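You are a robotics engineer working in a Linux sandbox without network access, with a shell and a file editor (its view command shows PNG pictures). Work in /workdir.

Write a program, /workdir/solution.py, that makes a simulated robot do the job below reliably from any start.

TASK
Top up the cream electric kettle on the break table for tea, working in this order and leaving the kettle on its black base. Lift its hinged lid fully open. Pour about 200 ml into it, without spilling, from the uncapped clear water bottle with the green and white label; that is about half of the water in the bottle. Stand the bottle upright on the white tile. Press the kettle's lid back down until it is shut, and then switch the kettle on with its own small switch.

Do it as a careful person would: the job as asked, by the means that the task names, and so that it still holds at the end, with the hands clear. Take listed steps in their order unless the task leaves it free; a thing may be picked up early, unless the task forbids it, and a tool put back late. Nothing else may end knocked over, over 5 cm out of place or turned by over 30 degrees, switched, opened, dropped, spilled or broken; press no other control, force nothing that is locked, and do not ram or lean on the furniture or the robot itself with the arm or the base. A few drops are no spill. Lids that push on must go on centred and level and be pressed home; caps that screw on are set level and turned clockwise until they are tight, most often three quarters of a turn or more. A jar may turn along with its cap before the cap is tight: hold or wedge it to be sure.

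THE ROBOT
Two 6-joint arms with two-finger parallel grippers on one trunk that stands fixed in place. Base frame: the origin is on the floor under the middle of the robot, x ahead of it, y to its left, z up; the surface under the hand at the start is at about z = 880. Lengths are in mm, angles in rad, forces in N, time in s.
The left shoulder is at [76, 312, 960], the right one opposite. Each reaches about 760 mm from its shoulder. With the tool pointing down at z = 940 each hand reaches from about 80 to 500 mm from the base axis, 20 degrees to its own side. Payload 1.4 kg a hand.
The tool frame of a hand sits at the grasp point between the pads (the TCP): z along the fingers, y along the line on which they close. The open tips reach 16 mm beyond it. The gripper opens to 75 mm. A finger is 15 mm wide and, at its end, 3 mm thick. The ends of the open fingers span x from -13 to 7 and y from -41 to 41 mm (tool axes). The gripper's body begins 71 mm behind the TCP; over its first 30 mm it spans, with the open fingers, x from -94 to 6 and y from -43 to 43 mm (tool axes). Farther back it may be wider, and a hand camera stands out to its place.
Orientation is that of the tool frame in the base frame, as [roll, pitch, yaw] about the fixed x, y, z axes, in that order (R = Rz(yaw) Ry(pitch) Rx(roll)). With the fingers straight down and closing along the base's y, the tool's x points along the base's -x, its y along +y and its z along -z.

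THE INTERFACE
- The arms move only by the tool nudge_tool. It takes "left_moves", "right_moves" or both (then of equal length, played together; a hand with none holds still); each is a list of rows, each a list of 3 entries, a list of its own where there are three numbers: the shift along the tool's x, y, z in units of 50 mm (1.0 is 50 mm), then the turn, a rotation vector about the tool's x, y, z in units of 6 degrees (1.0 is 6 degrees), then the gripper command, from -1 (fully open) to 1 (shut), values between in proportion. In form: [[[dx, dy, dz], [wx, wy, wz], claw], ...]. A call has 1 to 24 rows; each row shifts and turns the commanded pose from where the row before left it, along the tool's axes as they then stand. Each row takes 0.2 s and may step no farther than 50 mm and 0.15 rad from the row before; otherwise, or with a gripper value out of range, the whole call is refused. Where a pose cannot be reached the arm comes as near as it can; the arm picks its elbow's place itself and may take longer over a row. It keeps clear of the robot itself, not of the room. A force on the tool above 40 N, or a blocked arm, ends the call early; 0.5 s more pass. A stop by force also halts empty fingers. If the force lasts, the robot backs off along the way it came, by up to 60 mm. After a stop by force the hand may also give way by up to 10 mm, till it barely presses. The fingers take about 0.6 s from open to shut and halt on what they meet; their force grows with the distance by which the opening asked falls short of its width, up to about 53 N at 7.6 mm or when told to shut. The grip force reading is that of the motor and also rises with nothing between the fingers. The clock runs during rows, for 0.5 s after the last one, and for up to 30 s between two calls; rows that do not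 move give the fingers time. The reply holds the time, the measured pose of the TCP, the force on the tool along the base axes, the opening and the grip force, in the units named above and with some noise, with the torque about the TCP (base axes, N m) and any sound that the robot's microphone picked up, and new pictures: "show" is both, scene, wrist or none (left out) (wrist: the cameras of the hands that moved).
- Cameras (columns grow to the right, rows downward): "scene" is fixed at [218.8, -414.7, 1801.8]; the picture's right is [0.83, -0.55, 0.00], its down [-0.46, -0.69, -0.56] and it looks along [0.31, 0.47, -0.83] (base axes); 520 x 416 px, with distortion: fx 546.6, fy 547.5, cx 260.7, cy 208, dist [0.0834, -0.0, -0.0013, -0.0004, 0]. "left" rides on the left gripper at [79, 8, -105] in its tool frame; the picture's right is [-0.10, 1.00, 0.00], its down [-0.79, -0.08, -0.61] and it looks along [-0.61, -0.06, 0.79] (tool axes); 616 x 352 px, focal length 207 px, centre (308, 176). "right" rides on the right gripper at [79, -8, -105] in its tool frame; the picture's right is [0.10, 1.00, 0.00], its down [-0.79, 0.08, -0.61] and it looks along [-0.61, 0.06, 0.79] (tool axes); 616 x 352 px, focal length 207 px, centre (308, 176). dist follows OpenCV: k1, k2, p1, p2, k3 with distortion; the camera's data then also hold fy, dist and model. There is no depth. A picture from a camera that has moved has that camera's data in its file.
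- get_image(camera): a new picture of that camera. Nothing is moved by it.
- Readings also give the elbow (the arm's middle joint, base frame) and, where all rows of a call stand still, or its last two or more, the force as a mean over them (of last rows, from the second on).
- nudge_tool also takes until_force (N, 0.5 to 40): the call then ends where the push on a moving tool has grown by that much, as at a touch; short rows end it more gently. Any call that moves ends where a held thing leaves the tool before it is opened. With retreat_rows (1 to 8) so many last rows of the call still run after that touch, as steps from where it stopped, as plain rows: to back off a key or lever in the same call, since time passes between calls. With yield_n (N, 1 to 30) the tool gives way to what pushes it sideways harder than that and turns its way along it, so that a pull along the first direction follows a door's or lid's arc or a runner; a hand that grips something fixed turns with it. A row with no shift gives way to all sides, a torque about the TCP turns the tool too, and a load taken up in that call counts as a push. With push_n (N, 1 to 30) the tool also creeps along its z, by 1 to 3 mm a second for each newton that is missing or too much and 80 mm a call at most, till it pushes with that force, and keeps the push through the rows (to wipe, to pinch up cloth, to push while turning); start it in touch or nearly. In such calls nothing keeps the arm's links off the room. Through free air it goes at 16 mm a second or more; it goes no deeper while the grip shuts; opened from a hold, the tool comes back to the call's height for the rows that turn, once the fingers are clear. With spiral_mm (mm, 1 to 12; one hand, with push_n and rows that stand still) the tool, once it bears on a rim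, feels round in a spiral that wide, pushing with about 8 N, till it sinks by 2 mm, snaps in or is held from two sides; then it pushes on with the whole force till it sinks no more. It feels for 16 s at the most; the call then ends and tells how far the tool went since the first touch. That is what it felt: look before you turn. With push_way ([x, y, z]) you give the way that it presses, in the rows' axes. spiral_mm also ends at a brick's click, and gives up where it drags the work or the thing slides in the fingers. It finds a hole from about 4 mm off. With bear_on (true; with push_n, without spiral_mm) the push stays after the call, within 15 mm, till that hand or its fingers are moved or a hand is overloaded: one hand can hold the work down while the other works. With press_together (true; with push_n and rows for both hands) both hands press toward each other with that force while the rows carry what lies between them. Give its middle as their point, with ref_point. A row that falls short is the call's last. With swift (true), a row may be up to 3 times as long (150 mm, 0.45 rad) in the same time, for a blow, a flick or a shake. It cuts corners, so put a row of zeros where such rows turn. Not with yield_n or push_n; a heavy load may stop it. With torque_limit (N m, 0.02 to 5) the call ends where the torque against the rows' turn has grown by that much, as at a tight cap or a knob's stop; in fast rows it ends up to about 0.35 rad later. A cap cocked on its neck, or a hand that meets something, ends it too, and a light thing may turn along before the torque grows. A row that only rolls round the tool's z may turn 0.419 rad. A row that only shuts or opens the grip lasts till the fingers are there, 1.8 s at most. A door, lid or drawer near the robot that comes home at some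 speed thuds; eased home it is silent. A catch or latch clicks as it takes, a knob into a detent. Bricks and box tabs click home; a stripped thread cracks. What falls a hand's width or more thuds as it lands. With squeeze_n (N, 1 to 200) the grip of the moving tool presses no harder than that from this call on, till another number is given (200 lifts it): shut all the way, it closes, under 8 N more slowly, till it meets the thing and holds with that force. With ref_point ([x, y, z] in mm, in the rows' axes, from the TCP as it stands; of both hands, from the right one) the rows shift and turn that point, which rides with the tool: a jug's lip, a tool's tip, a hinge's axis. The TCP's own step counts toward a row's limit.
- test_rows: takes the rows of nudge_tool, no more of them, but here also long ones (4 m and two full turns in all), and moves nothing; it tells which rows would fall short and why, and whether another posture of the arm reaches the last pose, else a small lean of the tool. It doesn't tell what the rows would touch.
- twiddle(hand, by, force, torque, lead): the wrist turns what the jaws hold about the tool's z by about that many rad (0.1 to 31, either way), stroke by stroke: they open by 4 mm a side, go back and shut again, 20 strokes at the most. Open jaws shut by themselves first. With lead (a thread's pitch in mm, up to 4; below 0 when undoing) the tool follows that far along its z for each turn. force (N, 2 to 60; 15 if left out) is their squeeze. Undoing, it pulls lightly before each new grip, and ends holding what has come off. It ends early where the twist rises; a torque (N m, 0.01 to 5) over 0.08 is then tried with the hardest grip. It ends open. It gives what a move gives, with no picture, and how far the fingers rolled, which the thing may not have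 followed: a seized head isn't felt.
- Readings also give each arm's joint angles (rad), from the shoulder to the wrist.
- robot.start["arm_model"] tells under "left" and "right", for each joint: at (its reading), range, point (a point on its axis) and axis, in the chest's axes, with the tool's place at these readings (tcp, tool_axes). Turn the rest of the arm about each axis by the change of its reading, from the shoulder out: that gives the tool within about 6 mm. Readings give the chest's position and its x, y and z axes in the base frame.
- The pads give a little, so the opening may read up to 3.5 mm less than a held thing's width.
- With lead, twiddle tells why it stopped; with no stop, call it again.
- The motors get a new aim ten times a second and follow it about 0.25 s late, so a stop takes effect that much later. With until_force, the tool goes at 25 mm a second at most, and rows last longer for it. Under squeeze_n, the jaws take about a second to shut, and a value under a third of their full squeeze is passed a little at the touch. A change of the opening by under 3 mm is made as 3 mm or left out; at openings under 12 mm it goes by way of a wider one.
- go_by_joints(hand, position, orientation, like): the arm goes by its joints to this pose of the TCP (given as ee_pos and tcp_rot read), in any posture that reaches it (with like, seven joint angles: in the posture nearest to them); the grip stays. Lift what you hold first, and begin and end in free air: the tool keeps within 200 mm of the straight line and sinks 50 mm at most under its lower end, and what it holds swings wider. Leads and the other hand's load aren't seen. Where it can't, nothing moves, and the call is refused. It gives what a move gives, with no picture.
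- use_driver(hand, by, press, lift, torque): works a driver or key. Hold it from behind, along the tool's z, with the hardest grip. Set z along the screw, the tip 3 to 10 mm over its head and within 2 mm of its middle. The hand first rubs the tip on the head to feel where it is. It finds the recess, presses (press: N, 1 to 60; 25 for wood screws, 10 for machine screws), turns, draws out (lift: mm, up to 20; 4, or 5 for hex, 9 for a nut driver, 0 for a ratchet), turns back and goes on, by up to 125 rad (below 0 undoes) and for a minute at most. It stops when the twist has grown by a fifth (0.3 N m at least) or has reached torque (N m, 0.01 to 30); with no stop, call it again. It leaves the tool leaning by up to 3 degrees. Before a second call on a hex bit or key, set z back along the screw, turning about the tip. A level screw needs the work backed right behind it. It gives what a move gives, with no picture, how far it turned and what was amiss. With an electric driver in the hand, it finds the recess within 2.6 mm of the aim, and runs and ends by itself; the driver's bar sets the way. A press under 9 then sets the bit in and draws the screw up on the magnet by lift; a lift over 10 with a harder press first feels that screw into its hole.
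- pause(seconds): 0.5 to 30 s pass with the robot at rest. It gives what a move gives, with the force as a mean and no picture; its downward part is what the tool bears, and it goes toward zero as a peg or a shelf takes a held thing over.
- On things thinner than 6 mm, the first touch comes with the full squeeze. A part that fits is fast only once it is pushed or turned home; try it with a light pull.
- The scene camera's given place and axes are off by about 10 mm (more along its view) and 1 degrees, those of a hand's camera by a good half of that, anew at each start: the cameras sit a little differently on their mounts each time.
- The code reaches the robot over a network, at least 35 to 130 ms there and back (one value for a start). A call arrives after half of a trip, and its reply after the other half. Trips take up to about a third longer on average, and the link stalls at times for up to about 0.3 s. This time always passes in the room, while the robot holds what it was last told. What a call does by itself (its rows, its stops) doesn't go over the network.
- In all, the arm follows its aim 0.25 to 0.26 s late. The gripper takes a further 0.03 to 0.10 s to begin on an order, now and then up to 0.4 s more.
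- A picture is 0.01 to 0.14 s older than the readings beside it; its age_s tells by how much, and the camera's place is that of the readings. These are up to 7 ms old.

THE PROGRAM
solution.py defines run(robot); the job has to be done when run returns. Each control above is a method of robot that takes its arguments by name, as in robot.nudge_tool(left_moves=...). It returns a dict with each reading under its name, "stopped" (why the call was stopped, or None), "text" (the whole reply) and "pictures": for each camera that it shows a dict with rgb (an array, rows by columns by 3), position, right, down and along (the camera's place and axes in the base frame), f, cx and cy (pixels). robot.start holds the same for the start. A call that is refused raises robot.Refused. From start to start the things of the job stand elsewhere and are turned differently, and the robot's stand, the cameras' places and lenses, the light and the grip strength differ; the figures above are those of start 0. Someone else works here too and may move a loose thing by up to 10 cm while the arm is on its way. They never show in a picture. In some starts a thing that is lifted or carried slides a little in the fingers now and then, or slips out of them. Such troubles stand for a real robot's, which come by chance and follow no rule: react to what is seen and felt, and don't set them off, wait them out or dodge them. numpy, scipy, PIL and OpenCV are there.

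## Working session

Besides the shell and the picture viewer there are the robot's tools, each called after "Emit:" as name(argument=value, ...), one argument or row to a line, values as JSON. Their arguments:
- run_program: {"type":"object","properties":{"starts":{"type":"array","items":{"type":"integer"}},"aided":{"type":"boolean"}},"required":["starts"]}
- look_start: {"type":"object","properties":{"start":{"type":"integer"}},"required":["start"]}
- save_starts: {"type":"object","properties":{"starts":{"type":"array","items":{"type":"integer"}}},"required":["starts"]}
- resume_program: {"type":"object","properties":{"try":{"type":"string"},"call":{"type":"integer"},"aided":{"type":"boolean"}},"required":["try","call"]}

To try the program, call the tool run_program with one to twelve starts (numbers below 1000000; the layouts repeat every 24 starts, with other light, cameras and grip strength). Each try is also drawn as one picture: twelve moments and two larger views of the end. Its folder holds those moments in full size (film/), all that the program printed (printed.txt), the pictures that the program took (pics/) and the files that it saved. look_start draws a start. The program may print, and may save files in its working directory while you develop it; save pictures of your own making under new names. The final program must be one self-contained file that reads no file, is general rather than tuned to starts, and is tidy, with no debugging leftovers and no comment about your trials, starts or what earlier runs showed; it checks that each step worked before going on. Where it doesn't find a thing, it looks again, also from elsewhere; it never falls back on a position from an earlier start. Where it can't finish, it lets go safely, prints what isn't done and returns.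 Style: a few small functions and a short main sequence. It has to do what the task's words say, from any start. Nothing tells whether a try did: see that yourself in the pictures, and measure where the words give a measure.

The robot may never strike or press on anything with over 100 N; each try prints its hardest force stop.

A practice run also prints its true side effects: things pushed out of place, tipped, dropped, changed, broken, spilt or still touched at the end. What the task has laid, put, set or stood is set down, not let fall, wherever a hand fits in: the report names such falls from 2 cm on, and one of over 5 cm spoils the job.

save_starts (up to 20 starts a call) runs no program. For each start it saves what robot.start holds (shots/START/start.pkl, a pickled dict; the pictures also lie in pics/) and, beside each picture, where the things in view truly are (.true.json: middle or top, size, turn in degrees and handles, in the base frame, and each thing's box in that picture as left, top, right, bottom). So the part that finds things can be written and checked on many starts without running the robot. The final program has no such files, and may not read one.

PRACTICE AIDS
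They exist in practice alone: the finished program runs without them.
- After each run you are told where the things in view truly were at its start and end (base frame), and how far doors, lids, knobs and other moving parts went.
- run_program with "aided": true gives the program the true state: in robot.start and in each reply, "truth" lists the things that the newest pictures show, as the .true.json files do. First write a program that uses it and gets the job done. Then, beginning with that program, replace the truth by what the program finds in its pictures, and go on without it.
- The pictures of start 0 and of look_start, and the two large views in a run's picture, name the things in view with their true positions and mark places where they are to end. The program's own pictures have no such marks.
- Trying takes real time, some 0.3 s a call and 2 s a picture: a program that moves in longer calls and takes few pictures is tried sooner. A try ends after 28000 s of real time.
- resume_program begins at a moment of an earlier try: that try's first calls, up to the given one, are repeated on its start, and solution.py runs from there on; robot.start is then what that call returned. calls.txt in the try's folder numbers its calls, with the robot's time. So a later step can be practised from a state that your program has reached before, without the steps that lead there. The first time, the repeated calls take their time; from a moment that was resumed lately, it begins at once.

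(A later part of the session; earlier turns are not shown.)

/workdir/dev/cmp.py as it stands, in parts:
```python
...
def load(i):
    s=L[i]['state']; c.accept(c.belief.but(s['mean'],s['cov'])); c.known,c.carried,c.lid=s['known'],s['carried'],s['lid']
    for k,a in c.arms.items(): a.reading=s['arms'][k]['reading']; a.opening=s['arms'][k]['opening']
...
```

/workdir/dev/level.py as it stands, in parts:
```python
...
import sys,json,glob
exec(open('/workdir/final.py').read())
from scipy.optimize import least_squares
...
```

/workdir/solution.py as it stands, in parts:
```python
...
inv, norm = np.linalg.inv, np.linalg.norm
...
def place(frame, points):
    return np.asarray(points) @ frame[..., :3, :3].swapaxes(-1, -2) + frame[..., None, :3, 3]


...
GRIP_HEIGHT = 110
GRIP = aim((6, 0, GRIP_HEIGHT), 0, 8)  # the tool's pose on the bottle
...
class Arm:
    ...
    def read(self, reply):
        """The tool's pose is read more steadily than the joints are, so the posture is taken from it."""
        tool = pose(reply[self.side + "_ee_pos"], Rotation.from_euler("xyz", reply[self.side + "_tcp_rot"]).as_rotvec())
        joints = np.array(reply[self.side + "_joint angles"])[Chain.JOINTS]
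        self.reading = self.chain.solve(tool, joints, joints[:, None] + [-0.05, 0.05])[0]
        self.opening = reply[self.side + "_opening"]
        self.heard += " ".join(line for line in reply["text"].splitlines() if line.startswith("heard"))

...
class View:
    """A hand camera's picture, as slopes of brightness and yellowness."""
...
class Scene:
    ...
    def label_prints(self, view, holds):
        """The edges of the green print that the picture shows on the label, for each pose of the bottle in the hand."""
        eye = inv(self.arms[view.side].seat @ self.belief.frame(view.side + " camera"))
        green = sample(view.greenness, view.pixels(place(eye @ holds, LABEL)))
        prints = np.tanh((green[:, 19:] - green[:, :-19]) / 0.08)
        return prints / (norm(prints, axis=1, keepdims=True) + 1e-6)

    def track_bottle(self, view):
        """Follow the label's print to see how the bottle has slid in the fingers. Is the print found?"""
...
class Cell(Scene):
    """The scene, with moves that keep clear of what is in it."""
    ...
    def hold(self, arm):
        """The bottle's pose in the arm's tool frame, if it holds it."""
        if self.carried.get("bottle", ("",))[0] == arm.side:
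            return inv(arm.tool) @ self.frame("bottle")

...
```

View /workdir/runs/031_start70010/film.png

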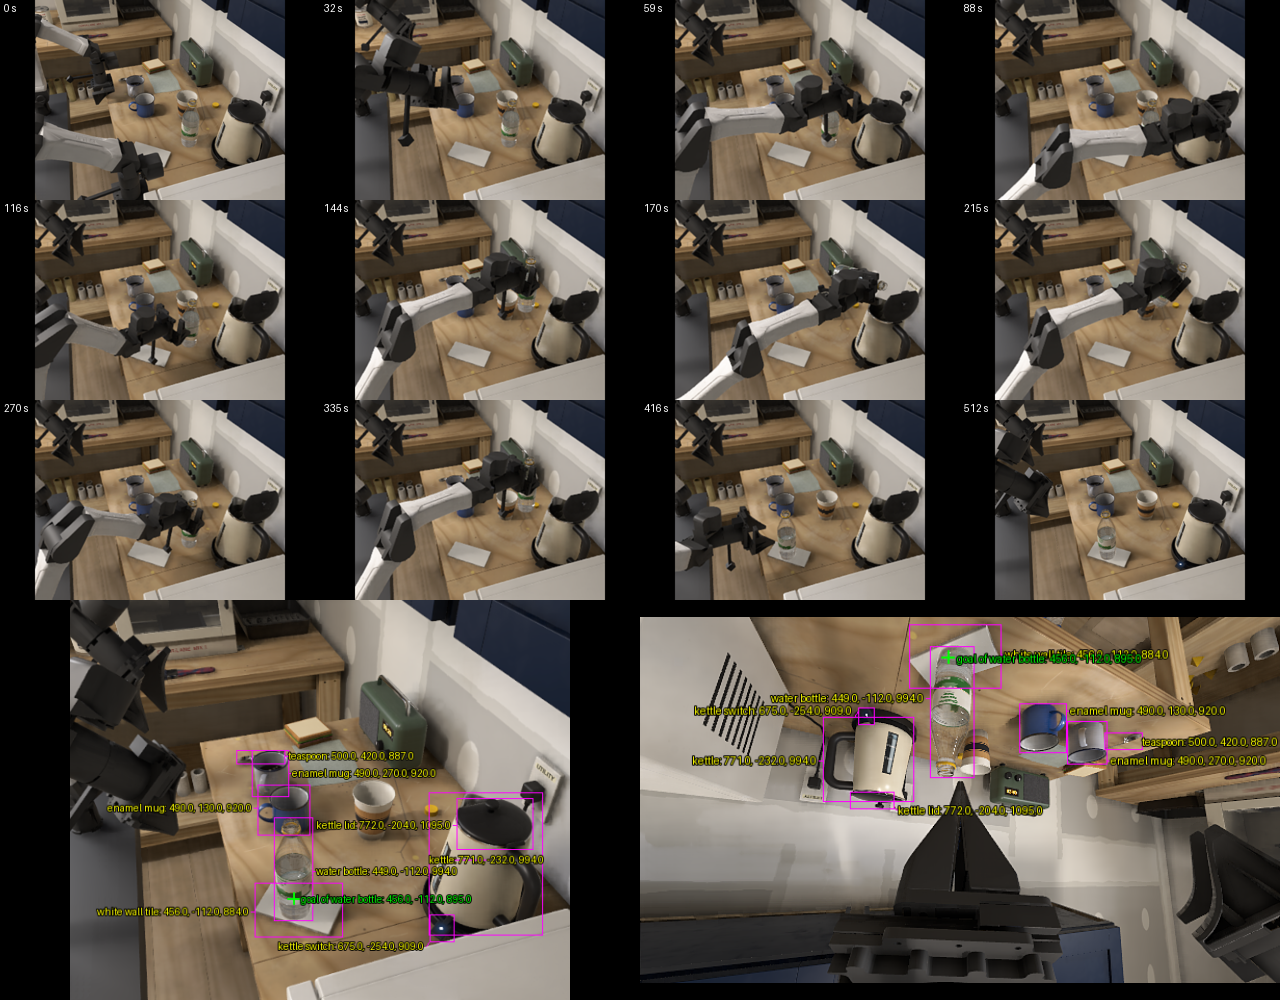

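View /workdir/runs/031_start410014/film.png

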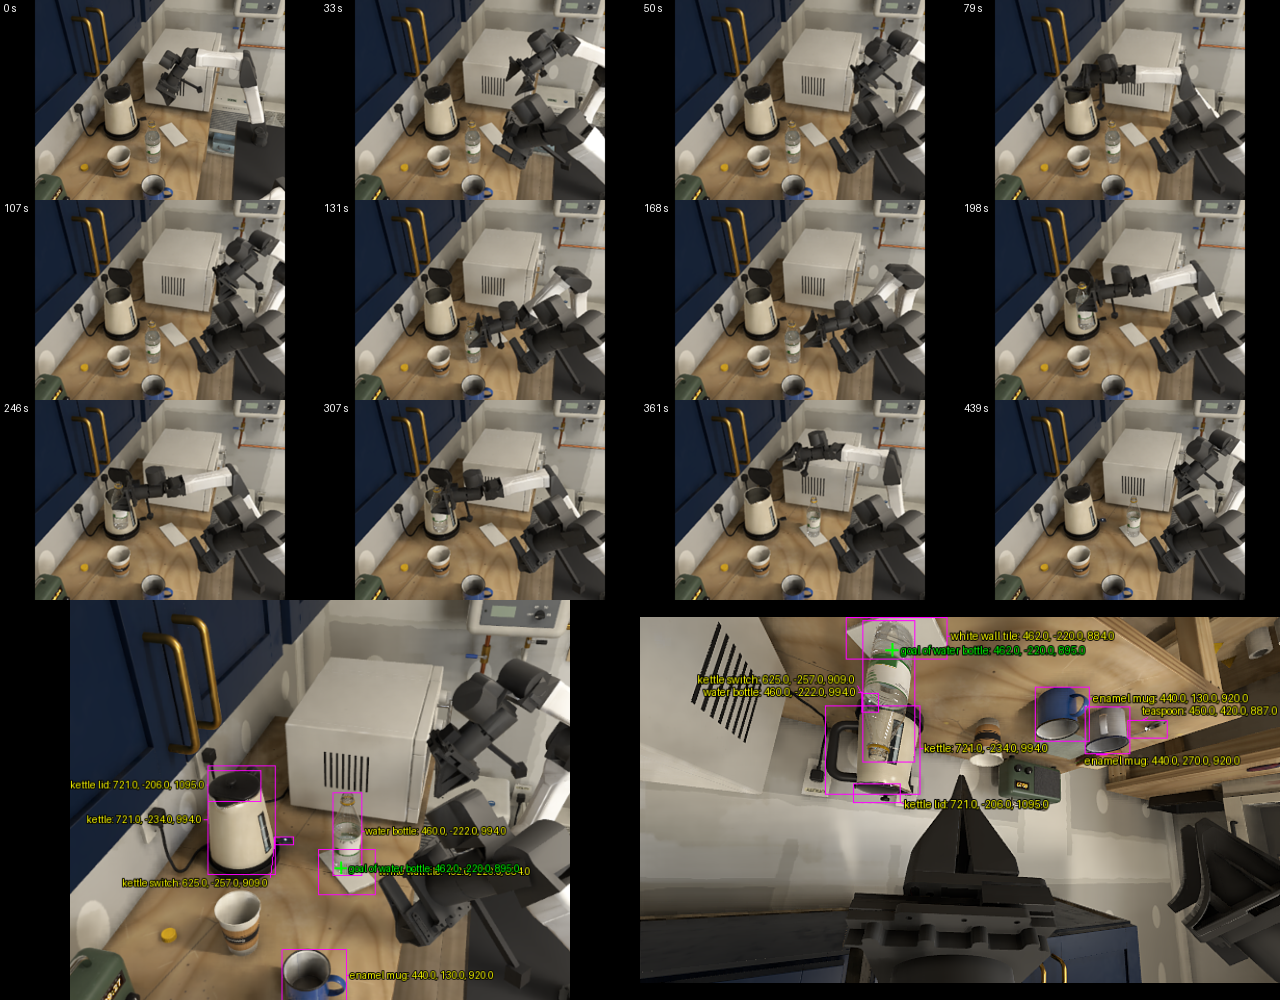

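```bash
cd /workdir && sed -n 700,1179p solution.py
```

```text
        obstacles = [(pose(TABLE * Z), UNSEEN_ROOM)]
        if "kettle" in self.known:
            lid = [] if touch == "lid" else LID[self.lid]
            obstacles = [(pose(self.belief["room"][:3]), ROOM), (self.frame("kettle"), KETTLE + lid)]
        if "bottle" in self.known and "bottle" not in self.carried and touch != "bottle":
            obstacles.append((self.frame("bottle"), BOTTLE))
        other = self.arms[SIDES[arm.side == "left"]]
        others, other_radii = other.balls(other.posture, other.opening)
        apart = norm(centres[..., None, :] - others[3::2], axis=-1) - radii[:, None] - other_radii[3::2] - 20
        own = [gaps(centres[..., 10:, :], radii[10:], pose(TABLE * Z), TRUNK), apart.min((-1, -2))[..., None]]
        return np.concatenate([gaps(centres, radii, *obstacle) for obstacle in obstacles] + own, -1)

    def hold(self, arm):
        """The bottle's pose in the arm's tool frame, if it holds it."""
        if self.carried.get("bottle", ("",))[0] == arm.side:
            return inv(arm.tool) @ self.frame("bottle")

    def rate(self, arm, poses, opening, slack=3, **how):
        """A cost for each of several runs of tool poses: infinite if out of reach or in something's way."""
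        q, misses = arm.chain.solve(poses)
        room = self.clearance(arm, q, opening, **how).min(1)
        strain = 30 * (q[..., 4] - np.pi / 2) ** 2 + 300 * np.maximum(0.9 - q[..., 2], 0) + (20 + 10 * misses) * misses
        cost = (np.maximum(40 - room, 0) ** 2).sum(1) / 4 + strain.max(1)
        return np.where((room.min(1) > 0) & (misses.max(1) < slack), cost, np.inf)

    def route(self, arm, goal):
        """A smooth path of postures to the goal that stays clear of things and keeps a held bottle upright."""
        start, hold, t = arm.posture, self.hold(arm), np.linspace(0, 1, 30)[:, None]
        ends = self.clearance(arm, np.array([start, goal]), arm.opening, hold).min(0)
        bends, spread = np.zeros((1, 2, 6)), 0.4
        for _ in range(16):
            paths = start + (goal - start) * t + 3 * t * (1 - t) * ((1 - t) * bends[:, :1] + t * bends[:, 1:])
            paths[:, 1:] = paths[:, 1:].clip(*arm.chain.easy.T)
            room, tools = self.clearance(arm, paths, arm.opening, hold), arm.chain.tool(paths)
            tilt = np.zeros(paths.shape[:2]) if hold is None else np.arccos((tools @ hold)[..., 2, 2].clip(-1, 1)) / DEG
            strides = sum(norm(np.gradient(track, axis=1), axis=-1) for track in (tools[..., :3, 3], 100 * paths))
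            danger = (np.maximum(50 - room, 0) ** 2 + 30 * np.maximum(np.minimum(ends, 25) - room, 0) ** 2).sum(-1)
            order = np.argsort((strides * (200 + danger + 10 * np.maximum(tilt - 15, 0) ** 2)).sum(1))
            if len(bends) == 1 and (room >= np.minimum(ends, 45) - 1).all() and tilt.max() < 15:
                break
            spread = spread if len(bends) == 1 else 0.6 * spread + 0.45 * bends[order[:8]].std(0)
            fresh = bends[order[:8]].mean(0) + spread * self.random.normal(size=(50, 2, 6))
            bends = np.vstack([bends[order[:3]], fresh])
        if (room[order[0]] < np.minimum(ends, 12) - 4).any() or tilt[order[0]].max() > 35:
            raise Trouble(f"no clear way for the {arm.side} arm")
        return paths[order[0]]

    def travel(self, arm, goal):
        arm.trim = np.zeros(6)
        arm.drive(self.route(arm, arm.chain.solve(goal)[0])[1:], 22 if arm.weight else 35)
        arm.jump(arm.command)


# ---------------------------------------------------------------- looking round

# Tool poses above everything on the table: x, distance from the middle, z, pitch, roll.
REST = (270, 170, 1185, 49, 0)
LOOKOUTS = [(280, 170, 1190, 38, 0), (380, 190, 1205, 35, 25), (320, 150, 1200, 44, -30), REST,
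            (300, 130, 1190, 42, 20), (390, 250, 1200, 34, 0), (280, 230, 1185, 45, -15), REST]


def look_from(cell, arm, lookout=REST):
    x, y, z, pitch, roll = lookout
    side = 1 if arm.side == "left" else -1
    yaw = np.arctan2(-50 - side * y, 650 - x) / DEG
    cell.travel(arm, aim((x, side * y, z), yaw, pitch, side * roll))


def raise_arms(cell):
    """Draw each hand up and back in its own upright plane, which is free."""
    for arm in cell.arms.values():
        arm.drive(np.linspace(arm.posture, [arm.posture[0], -0.25, 1.2, 1.45, np.pi / 2, 0], 10), 35)


def survey(cell, names, least=1):
    """Look from at least so many places, and from more till all the named things are seen."""
    missing = list(names)
    for count, lookout in enumerate(LOOKOUTS, 1):
        for arm in cell.arms.values():
            look_from(cell, arm, lookout)
        cell.photograph()
        cell.calibrate_cameras()
        for name in names:
            if name == "kettle" or count >= least and "kettle" in cell.known:
                if cell.find(name) and name in missing:
                    missing.remove(name)
        if count >= least and not missing:
            break
    for arm in cell.arms.values():
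        look_from(cell, arm)
    if missing:
        raise Trouble("cannot see the " + " or the ".join(missing))


def look_for(cell, *names):
    """See whether the things still stand where they stood; look round for them if they are not in view."""
    cell.photograph()
    if not all(cell.find(name) for name in names):
        survey(cell, names)


def approach(cell, name, runs, rate, sides=SIDES, watch=False):
    """Bring the best suited hand to the first pose of the best run, given in the thing's frame, and look again.

    Starts anew where the thing has been moved meanwhile. Gives the arm and the run.
    """
    for _ in range(4):
        frame = cell.frame(name)
        costs = np.array([rate(cell.arms[side], frame @ runs) for side in sides])
        if np.isinf(costs.min()):
            raise NoWay(f"no free way to the {name}")
        side, best = np.unravel_index(costs.argmin(), costs.shape)
        arm = cell.arms[sides[side]]
        cell.travel(arm, frame @ runs[best, 0])
        cell.photograph(SIDES if watch else [arm.side])
        if name != "kettle":
            cell.confirm("kettle")
        seen = cell.find(name)
        if seen and norm((cell.frame(name) - frame)[:3, 3]) < 30:
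            return arm, runs[best]
        look_from(cell, arm)
        if not seen:
            survey(cell, ["kettle", name][name == "kettle":])
    raise Trouble(f"the {name} is not where it was seen")


# ---------------------------------------------------------------- the lid

def lid_run(angles, grips):
    """The hand's poses before the lid, on it at each of its angles, and drawn back."""
    arc, away = swing(HINGE, np.outer(angles, DEG * X)) @ grips, pose((-28, 0, -90))
    return np.vstack([arc[:1] @ away, arc, arc[-1:] @ away])


def knob_runs(start, end):
    """The runs on the knob, and how frail each is: to reach far, the grip is short and pivots as the lid rises."""
    angles, runs, frailty = np.linspace(start, end + 5 if end else -2, 8), [], []
    styles = [*product((-7, -2, 3, 8), [0], (0, 8)), (-7, 6, 8), (-7, 8, 10), (-7, 10, 11)]
    for yaw, (pitch, pivot, short) in product(range(-30, 55, 5), styles):
        grips = [aim(KNOB + 0.4 * pivot * Z, yaw, pitch - pivot * angle / LID_OPEN) for angle in angles]
        runs.append(lid_run(angles, grips @ pose(-short * Z)))
        frailty.append(100 * pivot + 10 * short)
    return np.array(runs), np.array(frailty)


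def rim_runs():
    """The runs that lower the lid by its rim till the lower finger is just above the kettle."""
    grips = [aim(RIM, yaw, 0, roll) for yaw, roll in product(range(-20, 25, 4), (-90, 90))]
    return np.array([lid_run(np.linspace(LID_OPEN, 26, 8), grip) for grip in grips]), 0


def swing_lid(cell, runs, frailty, end, pushes=()):
    """Grip the lid, turn it about its hinge, push it down ever harder till it clicks, let go and draw back."""
    def rate(arm, poses):
        return cell.rate(arm, poses, 44, slack=12 if end else 3, touch="lid") + frailty

    arm, run = approach(cell, "kettle", runs, rate)
    run = cell.frame("kettle") @ run
    arm.set_grip(44)
    for goal in run[1] @ pose((-6, 0, -22)), run[1]:
        arm.slide(goal)
        arm.settle()
    arm.heard = ""
    try:
        arm.set_grip(0, squeeze=10)
        if arm.opening < 2.5:
            raise Trouble("the fingers missed the lid")
        arm.drive(arm.chain.solve(run[1:-1], arm.posture)[0], 14)
        if not pushes:
            arm.settle(5)
        for arm.push in pushes:
            arm.drive(arm.goal[None], 4)
            if "click" in arm.heard:
                break
        arm.push, arm.trim = 0, np.zeros(6)
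        arm.drive(arm.posture[None], 4)
        cell.expect_lid(end)
    finally:
        arm.set_grip(40)
        arm.slide(pose(10 * Z) @ arm.tool @ inv(run[-2]) @ run[-1])
        cell.belief = cell.belief.loosened("kettle", [2, 2, 0, 0, 0, 3 * DEG])
    look_from(cell, arm)


def set_lid(cell, angle):
    """Open or shut the lid by its knob. Where the open lid's knob cannot be reached, it is first lowered by its rim."""
    pushes = () if angle else (3, 5)
    try:
        if cell.lid != angle or pushes:
            swing_lid(cell, *knob_runs(cell.lid, angle), angle, pushes)
    except NoWay:
        if not cell.lid:
            raise
        swing_lid(cell, *rim_runs(), 0)
        swing_lid(cell, *knob_runs(0, 0), 0, pushes)
    cell.photograph()
    cell.confirm("kettle")
    if cell.lid_angle() != angle:
        raise Trouble("the lid is not seen " + ("open" if angle else "shut"))


# ---------------------------------------------------------------- the bottle

GRIP_BACK = np.array([-95, 0, 20])
HEADINGS = pose(turn=np.outer(np.arange(-100, 101, 6) * DEG, Z))
POUR_ML, EMPTY_GRAMS = 200, 15
# The most water (ml) that the bottle keeps at each tilt (degrees).
TILTS, KEPT = [50, 65, 71, 75, 79, 82, 85, 89, 92, 95, 105], [490, 470, 445, 415, 360, 305, 243, 155, 85, 38, 0]


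def side_runs(base):
    """For each heading, the hand's poses at a bottle that stands at the base: behind it, at it, and lifted."""
    return base @ HEADINGS[:, None] @ pose([GRIP_BACK, GRIP_BACK / 2, (0, 0, 0), 45 * Z]) @ GRIP


def pour_runs(cell, tilts, hold):
    """For each heading, the hand's poses as the bottle tips to the right with its mouth over the kettle."""
    path = [np.interp(tilts, [0, 45, 70, 95], values)
            for values in ([-38, -14, -10, -10], [145, 128, 126, 126], [245, 262, 276, 284])]
    bottles = HEADINGS[:, None] @ pose(np.transpose(path), np.multiply.outer(tilts, DEG * X)) @ pose(-GRIP_HEIGHT * Z)
    slid = place(GRIP @ hold, [BOTTLE_TOP * Z])[0] - BOTTLE_TOP * Z
    return cell.frame("kettle") @ bottles @ pose(-slid) @ GRIP


def pour_costs(cell, arm, hold):
    return cell.rate(arm, pour_runs(cell, [0, 45, 70, 92], hold), 58, hold=hold, touch="bottle")


def take_bottle(cell):
    """Grip the bottle from the side, with a hand that can also do the rest, and lift it."""
    def rate(arm, poses):
        later = cell.rate(arm, side_runs(pose(cell.belief["tile"][:3] + TILE_TOP * Z)), 75, touch="bottle").min()
        return cell.rate(arm, poses, 75, touch="bottle") + later + pour_costs(cell, arm, inv(GRIP)).min()

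    if "bottle" in cell.carried:
        return cell.arms[cell.carried["bottle"][0]]
    for arm in cell.arms.values():
        if arm.opening < 70:
            arm.set_grip(75)
    look_for(cell, "kettle", "bottle")
    arm, run = approach(cell, "bottle", side_runs(np.eye(4)), rate, watch=True)
    arm.slide(cell.frame("bottle") @ run[2] @ inv(GRIP) @ pose(GRIP_BACK * [0.6, 0, 0]) @ GRIP)
    arm.settle()
    cell.photograph()
    cell.confirm("kettle")
    if not cell.confirm("bottle"):
        arm.slide(cell.frame("bottle") @ run[0])
        raise Trouble("the bottle is no longer before the hand")
    arm.slide(cell.frame("bottle") @ run[2])
    arm.settle(3)
    arm.set_grip(0, squeeze=24)
    if not 55 < arm.opening < 68:
        arm.set_grip(75)
        arm.slide(cell.frame("bottle") @ run[0])
        raise Trouble("the fingers missed the bottle")
    cell.stand, hold = cell.frame("bottle") @ run[2] @ inv(GRIP), inv(GRIP)
    cell.carried["bottle"] = arm.side, hold
    cell.photograph([arm.side])
    cell.label = cell.label_prints(cell.views[0], hold[None])[0]
    arm.weight, arm.centre = (420 - cell.poured) * GRAM, place(hold, [70 * Z])[0]
    arm.slide(pose(45 * Z) @ cell.stand @ GRIP, 8)
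    return arm


def check_hold(cell, arm):
    """See how the bottle sits in the fingers now. Gives its pose in the hand."""
    cell.photograph(sorted(SIDES, key=lambda side: side != arm.side))
    if arm.opening < 55 or not cell.track_bottle(cell.views[0]):
        raise Trouble("the bottle has slipped")
    cell.confirm("kettle")
    arm.centre = place(cell.hold(arm), [70 * Z])[0]
    return cell.hold(arm)


def weigh_bottle(cell, arm):
    """Hold the bottle upright beside the kettle and weigh it. Gives the heading to pour at."""
    hold = check_hold(cell, arm)
    costs = pour_costs(cell, arm, hold)
    if np.isinf(costs.min()):
        raise Trouble("no free place to pour from")
    cell.travel(arm, pour_runs(cell, [0], hold)[costs.argmin(), 0])
    grams = arm.weigh()
    check_hold(cell, arm)
    arm.weight, cell.full = np.clip(grams, 100, 520) * GRAM, cell.full or grams
    cell.poured = cell.full - grams
    return costs.argmin()


def tip_bottle(cell, arm, heading, tilt):
    """Tip the bottle slowly to the tilt, let it run out, and right it again."""
    def move(start, end, speed):
        arm.follow(pour_runs(cell, np.linspace(start, end, 6), cell.hold(arm))[heading], speed)

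    move(0, 50, 25)
    try:
        check_hold(cell, arm)
        move(50, tilt - 12, 10)
        for stage in (tilt - 6, tilt):
            arm.weight = min(arm.weight, (np.interp(stage, TILTS, KEPT) + EMPTY_GRAMS) * GRAM)
            move(stage - 6, stage, 3)
        arm.read(cell.robot.pause(seconds=6))
    finally:
        move(np.arccos(cell.frame("bottle")[2, 2]) / DEG, 50, 20)
        move(50, 0, 25)


def pour(cell):
    """Pour in a few goes, weighing the bottle in between, till the amount is in the kettle.

    With a new grip it goes on from a little short of the tilt that it had come to.
    """
    set_lid(cell, LID_OPEN)
    arm = take_bottle(cell)
    heading = weigh_bottle(cell, arm)
    kept = min(cell.full - cell.poured - EMPTY_GRAMS, cell.kept + 10)
    for share in 0.75, 1, 0.6, 0.6, 0.8, 1, 1:
        missing = POUR_ML - cell.poured
        if missing < 15:
            return
        if cell.lid_angle() == 0:
            raise Trouble("the lid has fallen shut")
        if place(inv(cell.hold(arm)), [(0, 0, 0)])[0, 2] > GRIP_HEIGHT + 13:
            raise Trouble("the bottle has slid too far to pour from")
        kept -= share * missing
        tip_bottle(cell, arm, heading, np.interp(kept, KEPT[::-1], TILTS[::-1]))
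        cell.kept = kept
        heading = weigh_bottle(cell, arm)
    raise Trouble("too little water comes out")


def set_down(cell, arm):
    """Lower the held bottle till it stands at its place, let go and draw back."""
    try:
        arm.slide(cell.stand @ pose(12 * Z) @ inv(cell.hold(arm)))
        arm.settle(2.5)
        arm.slide(cell.stand @ inv(cell.hold(arm)), 4)
        arm.weight, arm.push = 0, 0.5
        arm.drive(arm.goal[None], 4)
    finally:
        release(cell, arm)


def release(cell, arm):
    spot, tool = cell.frame("bottle")[:2, 3], arm.tool
    del cell.carried["bottle"]
    cell.belief = cell.belief.reset("bottle", [*spot, cell.stand[2, 3], 0, 0, 0], [6, 6, 3, 0, 0, 0])
    arm.weight, arm.push, arm.goal = 0, 0, arm.posture
    arm.jump(arm.commands(arm.goal))
    arm.set_grip(75)
    arm.slide(pose(GRIP_BACK[0] * tool[:3, 2] * [1, 1, 0] + GRIP_BACK[2] * Z) @ tool)


def carry_to_tile(cell, arm):
    for _ in range(3):
        middle = pose(cell.belief["tile"][:3] + TILE_TOP * Z)
        costs = cell.rate(arm, side_runs(middle), 75)
        if np.isinf(costs.min()):
            raise Trouble("no free way to the tile")
        cell.travel(arm, middle @ HEADINGS[costs.argmin()] @ pose(40 * Z) @ inv(cell.hold(arm)))
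        check_hold(cell, arm)
        if not cell.find("tile"):
            raise Trouble("cannot see the tile")
        if norm(cell.belief["tile"][:2] - middle[:2, 3]) < 25:
            break
    cell.stand = pose(cell.belief["tile"][:3] + TILE_TOP * Z) @ HEADINGS[costs.argmin()]


def is_on_tile(cell):
    off = place(inv(cell.frame("tile")), [cell.belief["bottle"][:3]])[0]
    return "bottle" not in cell.carried and abs(off[0]) < 45 and abs(off[1]) < 12


def stand_on_tile(cell):
    if is_on_tile(cell):
        return
    arm = take_bottle(cell)
    carry_to_tile(cell, arm)
    set_down(cell, arm)
    cell.photograph()
    cell.confirm("kettle")
    cell.confirm("bottle")
    look_from(cell, arm)
    look_for(cell, *SEARCH)
    if not is_on_tile(cell):
        raise Trouble("the bottle is not seen on the tile")


# ---------------------------------------------------------------- the switch

def switch_on(cell):
    """Press the switch down with the shut fingertips, more firmly each time till it clicks, and look at its lamp."""
    tips = np.array([aim(SWITCH, yaw, pitch) @ pose((-5, 0, -15))
                     for yaw, pitch in product(range(-60, 66, 6), (32, 42, 52))])
    back = np.array([pose(45 * Z - 40 * tip[:3, 2] * [1, 1, 0]) for tip in tips])
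    runs = np.stack([back @ tips, pose(12 * Z) @ tips, pose(-8 * Z) @ tips], 1)
    arm, run = approach(cell, "kettle", runs, lambda arm, poses: cell.rate(arm, poses, 0))
    arm.set_grip(0, squeeze=15)
    kettle = cell.frame("kettle")
    arm.slide(kettle @ run[1])
    arm.settle()
    arm.heard = ""
    for arm.push in (0, 1, 2, 3, 4):
        arm.slide(kettle @ run[2], 4)
        if "click" in arm.heard:
            break
    arm.push = 0
    arm.slide(kettle @ run[1], 8)
    arm.slide(kettle @ run[0])
    cell.photograph([arm.side])
    lit = cell.confirm("kettle") and cell.lamp_is_lit()
    look_from(cell, arm)
    if not lit:
        raise Trouble("the switch's lamp is not lit")


# ---------------------------------------------------------------- the job

def put_back(cell, arm):
    """Stand the held bottle down. If it has slipped, the opening tells how far up it the fingers are."""
    arm.read(cell.robot.pause(seconds=2))
    if arm.opening < 55:
        height = np.interp(arm.opening, [30, 36, 48, 60], [195, 172, 153, 128])
        cell.carried["bottle"] = arm.side, inv(GRIP) @ pose((GRIP_HEIGHT - height) * Z)
    if arm.opening < 15 or cell.frame("bottle")[2, 3] < TABLE + 20:
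        return release(cell, arm)
    arm.goal = arm.posture
    arm.jump(arm.commands(arm.goal))
    if norm((cell.frame("bottle") - cell.stand)[:3, 3]) > 60:
        cell.travel(arm, pose(40 * Z) @ cell.stand @ inv(cell.hold(arm)))
    set_down(cell, arm)


def let_go(cell):
    """Stand a held bottle down and bring both hands to rest."""
    if "bottle" in cell.carried:
        put_back(cell, cell.arms[cell.carried["bottle"][0]])
    for arm in cell.arms.values():
        arm.jump(arm.command)
        look_from(cell, arm)


def look_round(cell):
    survey(cell, list(SEARCH), 1 if cell.known >= set(SEARCH) else 4)
    cell.photograph()
    cell.confirm("kettle")
    cell.lid_angle()


def attempt(cell, step):
    """Do the step; after trouble, let go, look round and begin it anew. Gives the trouble that remains."""
    trouble = None
    for _ in range(7):
        try:
            if trouble:
                let_go(cell)
                look_round(cell)
            return step(cell)
        except (Trouble, cell.robot.Refused) as error:
            trouble = error
    return trouble


STEPS = [("find the things", look_round),
         ("open the lid", lambda cell: set_lid(cell, LID_OPEN)),
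         ("pour the water", pour),
         ("stand the bottle on the tile", stand_on_tile),
         ("shut the lid", lambda cell: set_lid(cell, 0)),
         ("switch the kettle on", switch_on)]


def run(robot):
    cell = Cell(robot)
    raise_arms(cell)
    for count, (_, step) in enumerate(STEPS):
        trouble = attempt(cell, step)
        if trouble:
            attempt(cell, let_go)
            print(f"Stopped, as {trouble}. Not done: " + "; ".join(name for name, _ in STEPS[count:]) + ".")
            return
    print(f"Done: about {cell.poured:.0f} ml poured, the lid is shut and the kettle is on.")
```

```bash
cd /workdir && cat > dev/regrip31.py <<'EOF'
import sys,json,glob,os
__name__='x'; exec(open('/workdir/dev/level.py').read()); np.set_printoptions(precision=1,suppress=True,linewidth=200)
import pickle
L=pickle.load(open('/workdir/runs/023_start0/log.pkl','rb')); R=type('R',(),{})(); R.start=L[0]; c=Cell(R)
def view(p):
    j=json.load(open(p[:-4]+'.json')); return View(p.split('_')[-1][:-4],dict(j,rgb=cv2.imread(p)[...,::-1]))
for s in (70010,410014,880027):
    d=f'/workdir/runs/031_start{s}'
    rows=[l.split() for l in open(d+'/calls.txt')]; calls=[r[-1] for r in rows]
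    pics=sorted(p for p in glob.glob(d+'/pics/*.png') if '000_' not in p)
    gi=[i for i,k in enumerate(calls) if k=='get_image']
    print(s,'pauses at',[(i+1,rows[i][1]) for i,k in enumerate(calls) if k=='pause'])
    firsts=[n for n,i in enumerate(gi) if calls[i-1]=='nudge_tool' and calls[i+1:i+4]==['go_by_joints']*3]
    for first in firsts:
        v=view(pics[first]); hold=inv(GRIP); c.label=c.label_prints(v,hold[None])[0]; c.carried['bottle']=(v.side,hold)
        print(' grip at call',gi[first]+1,os.path.basename(pics[first]))
        for n in range(first+1,len(gi)):
            if calls[gi[n]-1]=='nudge_tool': break
            if calls[gi[n]-1]!='go_by_joints' or v.side not in pics[n]: continue
            ok=c.track_bottle(view(pics[n])); h=c.carried['bottle'][1]
            print('   call',gi[n]+1,rows[gi[n]][1],os.path.basename(pics[n]),ok,place(inv(h),[(0,0,0)])[0,2]-GRIP_HEIGHT)
EOF
python3 dev/regrip31.py; grep -n "slipped\|def track_bottle" -A0 solution.py; sed -n '/def track_bottle/,/def clearance/p' solution.py
```

```text
70010 pauses at [(140, '183.9'), (210, '242.3'), (224, '254.3'), (339, '364.3')]
 grip at call 71 088_right.png
   call 79 130.9 097_right.png True 0.0
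   call 108 154.4 129_right.png True 0.9993908270190843
   call 116 159.7 137_right.png True -1.9890437907365595
   call 152 192.9 176_right.png True -1.9890437907365595
   call 178 212.4 204_right.png True -1.9890437907365595
   call 186 217.8 213_right.png True -1.9890437907365595
   call 222 251.4 251_right.png True 4.345438697235423
 grip at call 273 306_right.png
   call 280 312.4 313_right.png True 0.0
   call 308 335.6 343_right.png True -0.1395129474882566
   call 316 340.9 351_right.png True -0.1395129474882566
   call 352 375.3 389_right.png True 4.927155141690477
   call 378 394.6 416_right.png True 4.927155141690477
   call 387 401.3 425_right.png True 4.927155141690477
410014 pauses at [(78, '134.9'), (182, '233.7'), (251, '290.9')]
 grip at call 72 089_right.png
 grip at call 115 137_right.png
   call 122 180.8 145_right.png True 0.0
   call 151 204.8 176_right.png True 0.0
   call 159 210.1 185_right.png True 1.855615153031394
   call 194 242.8 222_right.png True 1.855615153031394
   call 219 261.4 249_right.png True 1.855615153031394
   call 227 266.7 257_right.png True 1.855615153031394
   call 263 300.0 295_right.png True 0.5764080422976434
   call 288 318.6 321_right.png True 1.855615153031394
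   call 298 327.6 332_right.png True 1.855615153031394
880027 pauses at [(138, '193.8'), (207, '257.1')]
 grip at call 71 088_right.png
   call 78 138.2 096_right.png True 0.0
   call 106 162.0 127_right.png True 0.0
   call 114 167.9 136_right.png True 0.0
   call 150 204.4 175_right.png True 1.0
   call 175 225.1 202_right.png True 1.0
   call 183 231.0 211_right.png True 1.0
   call 220 268.0 250_right.png True 11.783292944014121
   call 245 288.5 277_right.png True 14.990862405286421
   call 254 297.5 286_right.png True 14.990862405286421
629:    def track_bottle(self, view):
--
968:        raise Trouble("the bottle has slipped")
--
1118:    """Stand the held bottle down. If it has slipped, the opening tells how far up it the fingers are."""
    def track_bottle(self, view):
        """Follow the label's print to see how the bottle has slid in the fingers. Is the print found?"""
        slides = np.array(list(product(range(-6, 9, 2), range(-22, 5), range(-12, 13, 2))))
        holds = inv(GRIP) @ pose(slides[:, :2] @ [X, Z]) @ swing(GRIP[:3, 3], np.outer(slides[:, 2] * DEG, Y))
        matches = self.label_prints(view, holds) @ self.label
        best = (matches - 0.01 * ((slides / [6, 12, 8]) ** 2).sum(1)).argmax()
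        if matches[best] > 0.45:
            self.carried["bottle"] = view.side, holds[best]
        return matches[best] > 0.45

    def lid_angle(self):
        """Whether the lid is seen shut or open: its angle, or None if the pictures do not tell."""
        covers = self.covers("kettle")
        shut, lifted = (self.fit("kettle", Shape(*lid_parts(angle)), covers, self.belief, 2)[0]
                        for angle in (0, LID_OPEN))
        if lifted > 0.22 or shut > max(0.22, 3 * lifted):
            self.expect_lid(LID_OPEN if lifted > 0.22 else 0)
            return self.lid

    def expect_lid(self, angle):
        self.lid, self.shapes["kettle"] = angle, kettle_shape(angle)

    def lamp_is_lit(self):
        """Does the blue lamp on the switch shine in the newest picture?"""
        view = self.views[0]
        spot = place(self.seen(view, "kettle", self.belief), [SWITCH_LAMP])[0]
        size = int(24 * view.focal / spot[2])
        patch = cv2.getRectSubPix(view.yellowness, (size, size), tuple(view.pixels(spot)))
        return np.percentile(patch, 5) < -15


# ---------------------------------------------------------------- keeping clear

# Upright rounded boxes: middle x and y, half length and half width, radius, top above the table.
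ROOM = [(100, 0, 500, 900, 0, TILE_TOP),  # table; the room is measured from the kettle's base
        (350, 0, 200, 900, 0, 900),  # wall and sockets
        (-200, -470, 207, 256, 0, 275), (-420, -600, 30, 110, 0, 275),  # microwave and its handle
        (-100, 252, 0, 0, 46, 113), (-280, 332, 0, 0, 60, 82), (-280, 472, 0, 0, 60, 82), (72, 552, 55, 130, 0, 190)]
UNSEEN_ROOM = [(800, 0, 500, 900, 0, 270)]
TRUNK = [(0, 0, 60, 170, 30, 60)]
KETTLE = [(0, 0, 0, 0, 90, 30), (0, 0, 0, 0, 79, 90), (0, 0, 0, 0, 73, 150), (0, 2, 0, 0, 66, 211),
          (0, -95, 0, 32, 12, 205), (0, 55, 0, 0, 26, 211)]
LID = {0: [(0, 0, 0, 0, 58, 222), (0, 13, 0, 0, 12, 241)], LID_OPEN: [(0, -60, 48, 8, 12, 337)]}
BOTTLE = [(0, 0, 0, 0, 33, 145), (0, 0, 0, 0, 25, 175), (0, 0, 0, 0, 16, BOTTLE_TOP)]
BOTTLE_BALLS = np.array([(0, 0, 34, 38), (0, 0, 80, 34), (0, 0, 125, 34), (0, 0, 165, 24), (0, 0, 200, 18)])


def gaps(centres, radii, frame, boxes):
    """The least distance from the balls to each of the boxes."""
    boxes, centres = np.array(boxes, float), place(inv(frame), centres)[..., None, :]
    outside = abs(centres[..., :2] - boxes[:, :2]) - boxes[:, 2:4]
    aside = norm(np.maximum(outside, 0), axis=-1) + np.minimum(outside.max(-1), 0) - boxes[:, 4]
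    above = centres[..., 2] - boxes[:, 5]
    distance = np.hypot(np.maximum(aside, 0), np.maximum(above, 0)) + np.minimum(np.maximum(aside, above), 0)
    return (distance - radii[:, None]).min(-2)


class Cell(Scene):
    """The scene, with moves that keep clear of what is in it."""

    def __init__(self, robot):
        super().__init__(robot)
        self.poured, self.full, self.kept, self.stand = 0, None, np.inf, None
        self.random = np.random.default_rng(0)

    def clearance(self, arm, q, opening, hold=None, touch=""):
```

```bash
cd /workdir && ls runs/031_start410014/pics | grep png | sed -n 20,34p; python3 - <<'EOF'
import cv2,numpy as np,glob
d='runs/031_start70010/pics/'
a=[cv2.imread(d+n) for n in('088_right.png','213_right.png','251_right.png')]
d='runs/031_start410014/pics/'
ps=sorted(glob.glob(d+'*_right.png')); i=ps.index(d+'089_right.png'); print(ps[i:i+3])
b=[cv2.imread(p) for p in (ps[i],ps[i+1],d+'137_right.png')]
cv2.imwrite('dev/regrip31.png',np.hstack([np.vstack(a),np.vstack(b)]))
EOF
sed -n 70,82p runs/031_start410014/calls.txt; sed -n 218,240p runs/031_start70010/calls.txt; grep -n "raise Trouble" solution.py | head -20; sed -n '/    def read(self/,/    def slide/p' solution.py
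```

```text
075_right.png
079_left.png
080_right.png
083_left.png
084_right.png
089_right.png
112_left.png
113_right.png
119_left.png
120_right.png
121_left.png
122_right.png
123_left.png
124_right.png
127_left.png
['runs/031_start410014/pics/089_right.png', 'runs/031_start410014/pics/113_right.png', 'runs/031_start410014/pics/120_right.png']
70 125.0 s nudge_tool
71 127.8 s nudge_tool
72 127.8 s get_image
73 128.7 s go_by_joints
74 129.4 s go_by_joints
75 130.2 s go_by_joints
76 131.0 s go_by_joints
77 132.3 s go_by_joints
78 134.9 s pause
79 135.6 s go_by_joints
80 137.8 s nudge_tool
81 141.4 s nudge_tool
82 142.1 s go_by_joints
218 248.9 s go_by_joints
219 249.7 s go_by_joints
220 250.5 s go_by_joints
221 251.3 s go_by_joints
222 251.4 s get_image
223 251.5 s get_image
224 254.3 s pause
225 255.1 s go_by_joints
226 256.0 s go_by_joints
227 256.9 s go_by_joints
228 257.8 s go_by_joints
229 258.6 s go_by_joints
230 259.4 s go_by_joints
231 260.2 s go_by_joints
232 260.9 s go_by_joints
233 261.7 s go_by_joints
234 262.5 s go_by_joints
235 263.3 s go_by_joints
236 266.4 s nudge_tool
237 267.2 s go_by_joints
238 270.2 s nudge_tool
239 273.6 s nudge_tool
240 274.4 s go_by_joints
296:            raise Trouble(f"the {self.side} arm stopped early: {stopped or 'it is held up'}")
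319:            raise Trouble(f"the {self.side} arm cannot reach far enough")
744:            raise Trouble(f"no clear way for the {arm.side} arm")
791:        raise Trouble("cannot see the " + " or the ".join(missing))
823:    raise Trouble(f"the {name} is not where it was seen")
866:            raise Trouble("the fingers missed the lid")
898:        raise Trouble("the lid is not seen " + ("open" if angle else "shut"))
947:        raise Trouble("the bottle is no longer before the hand")
954:        raise Trouble("the fingers missed the bottle")
968:        raise Trouble("the bottle has slipped")
979:        raise Trouble("no free place to pour from")
1020:            raise Trouble("the lid has fallen shut")
1022:            raise Trouble("the bottle has slid too far to pour from")
1027:    raise Trouble("too little water comes out")
1057:            raise Trouble("no free way to the tile")
1061:            raise Trouble("cannot see the tile")
1084:        raise Trouble("the bottle is not seen on the tile")
1112:        raise Trouble("the switch's lamp is not lit")
    def read(self, reply):
        """The tool's pose is read more steadily than the joints are, so the posture is taken from it."""
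        tool = pose(reply[self.side + "_ee_pos"], Rotation.from_euler("xyz", reply[self.side + "_tcp_rot"]).as_rotvec())
        joints = np.array(reply[self.side + "_joint angles"])[Chain.JOINTS]
        self.reading = self.chain.solve(tool, joints, joints[:, None] + [-0.05, 0.05])[0]
        self.opening = reply[self.side + "_opening"]
        self.heard += " ".join(line for line in reply["text"].splitlines() if line.startswith("heard"))

    @property
    def posture(self):
        return self.reading + self.errors

    @property
    def tool(self):
        return self.chain.tool(self.posture)

    def levers(self, q, spot):
        """The torque at each joint that holds up one newton at a spot in the tool's frame."""
        tool, points, axes = self.chain.forward(q)
        return np.cross(axes, place(tool, [spot]) - points)[..., 2]

    def commands(self, q):
        torque = self.weight * self.levers(q, self.centre) - self.push * self.levers(q, np.zeros(3))
        return np.clip(q - self.errors + self.trim + torque / self.STIFFNESS, *(self.chain.limits + [0.01, -0.01]).T)

    def play(self, commands, still=2, **options):
        """Go through the commands row by row."""
        tools = self.chain.tool(np.vstack([self.command, commands]))
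        rows = [[(move[:3, 3] / 50).tolist(), (turn_of(move) / (6 * DEG)).tolist(), self.grip]
                for move in inv(tools[:-1]) @ tools[1:]] + [[[0, 0, 0], [0, 0, 0], self.grip]] * still
        self.check(self.robot.nudge_tool(**{self.side + "_moves": rows}, **options), commands[-1])

    def jump(self, command):
        """Send the arm to a nearby command by its joints. This also clears the errors that rows add up."""
        tool = self.chain.tool(command)
        try:
            reply = self.robot.go_by_joints(hand=self.side, position=tool[:3, 3].tolist(),
                                            orientation=Rotation.from_matrix(tool[:3, :3]).as_euler("xyz").tolist(),
                                            like=np.insert(command, 2, 0).tolist())
        except self.robot.Refused:
            return self.play(command[None])
        self.check(reply, command)

    def check(self, reply, command):
        """Did the arm get there? Rows also end as blocked where it merely sags or pushes, so the lag decides."""
        self.read(reply)
        self.command, stopped = command, reply["stopped"] or "out of reach" in reply["text"] and "out of reach"
        lag = norm((self.chain.tool(command) - self.chain.tool(self.reading))[:3, 3])
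        if stopped and "blocked" in stopped and lag < 25 + 20 * self.push:
            self.command = self.reading
        elif stopped or lag > 50 + 10 * (self.weight + self.push):
            self.trim, self.push, self.goal = np.zeros(6), 0, self.posture
            self.command = self.commands(self.goal)
            raise Trouble(f"the {self.side} arm stopped early: {stopped or 'it is held up'}")

    def drive(self, postures, speed):
        """Go through the postures at up to speed mm a row. A loaded arm sags too far for rows: it goes by joints."""
        self.goal = postures[-1]
        commands = np.vstack([self.command, self.commands(postures)])
        tools = self.chain.tool(commands)
        moves = inv(tools[:-1]) @ tools[1:]
        run = np.r_[0, np.cumsum(np.maximum(norm(moves[:, :3, 3], axis=1), 300 * norm(turn_of(moves), axis=1)) + 1e-6)]
        along = interp1d(run / run[-1], commands, axis=0)
        if self.weight:
            for mark in np.linspace(0, 1, int(run[-1] / speed / 2) + 2)[1:]:
                self.jump(along(mark))
            return
        calls = int(run[-1] / speed / 14) + 1
        ease = np.linspace(0, 1, int(1.5 * run[-1] / speed / calls) + 2)[1:]
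        for call in range(calls):
            self.play(along((call + ease ** 2 * (3 - 2 * ease)) / calls))

    def follow(self, poses, speed=12):
        """Take the tool through poses that lie close together."""
        postures, misses = self.chain.solve(np.reshape(poses, (-1, 4, 4)), self.posture)
        if misses.max() > 6:
            raise Trouble(f"the {self.side} arm cannot reach far enough")
        self.drive(postures, speed)

    def slide(self, goal, speed=12):
```

View /workdir/dev/regrip31.png

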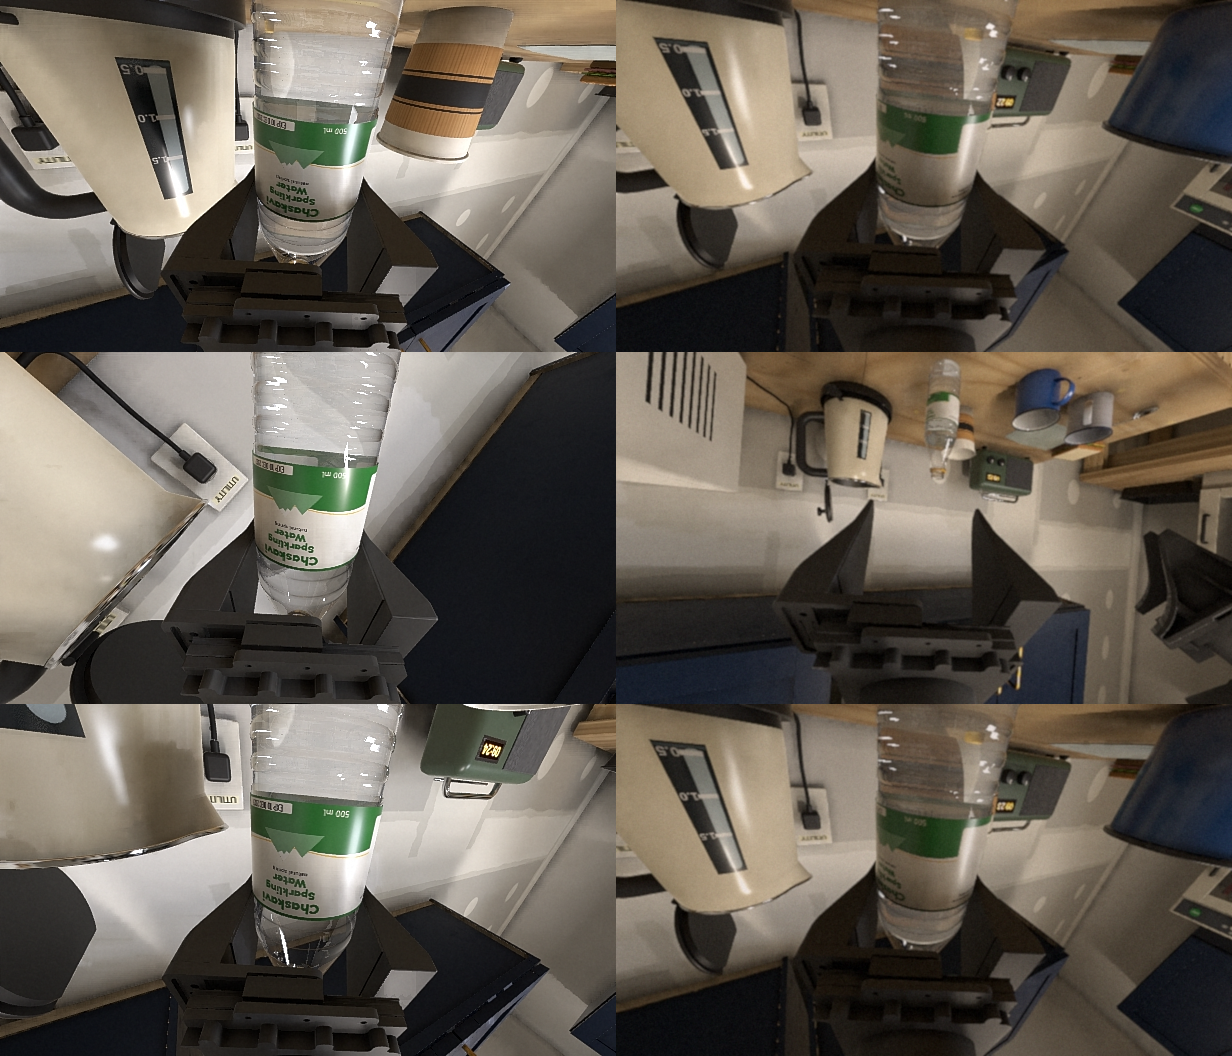

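```bash
cd /workdir && python3 - <<'EOF'
s=open('final.py').read()
old="            trouble = error\n"
assert s.count(old)==1
s=s.replace(old,old+"            print('TROUBLE', error, {k: round(a.opening,1) for k,a in cell.arms.items()}, 'poured', cell.poured)\n")
open('solution.py','w').write(s)
EOF
diff final.py solution.py
```

```text
1158a1159
>             print('TROUBLE', error, {k: round(a.opening,1) for k,a in cell.arms.items()}, 'poured', cell.poured)
```

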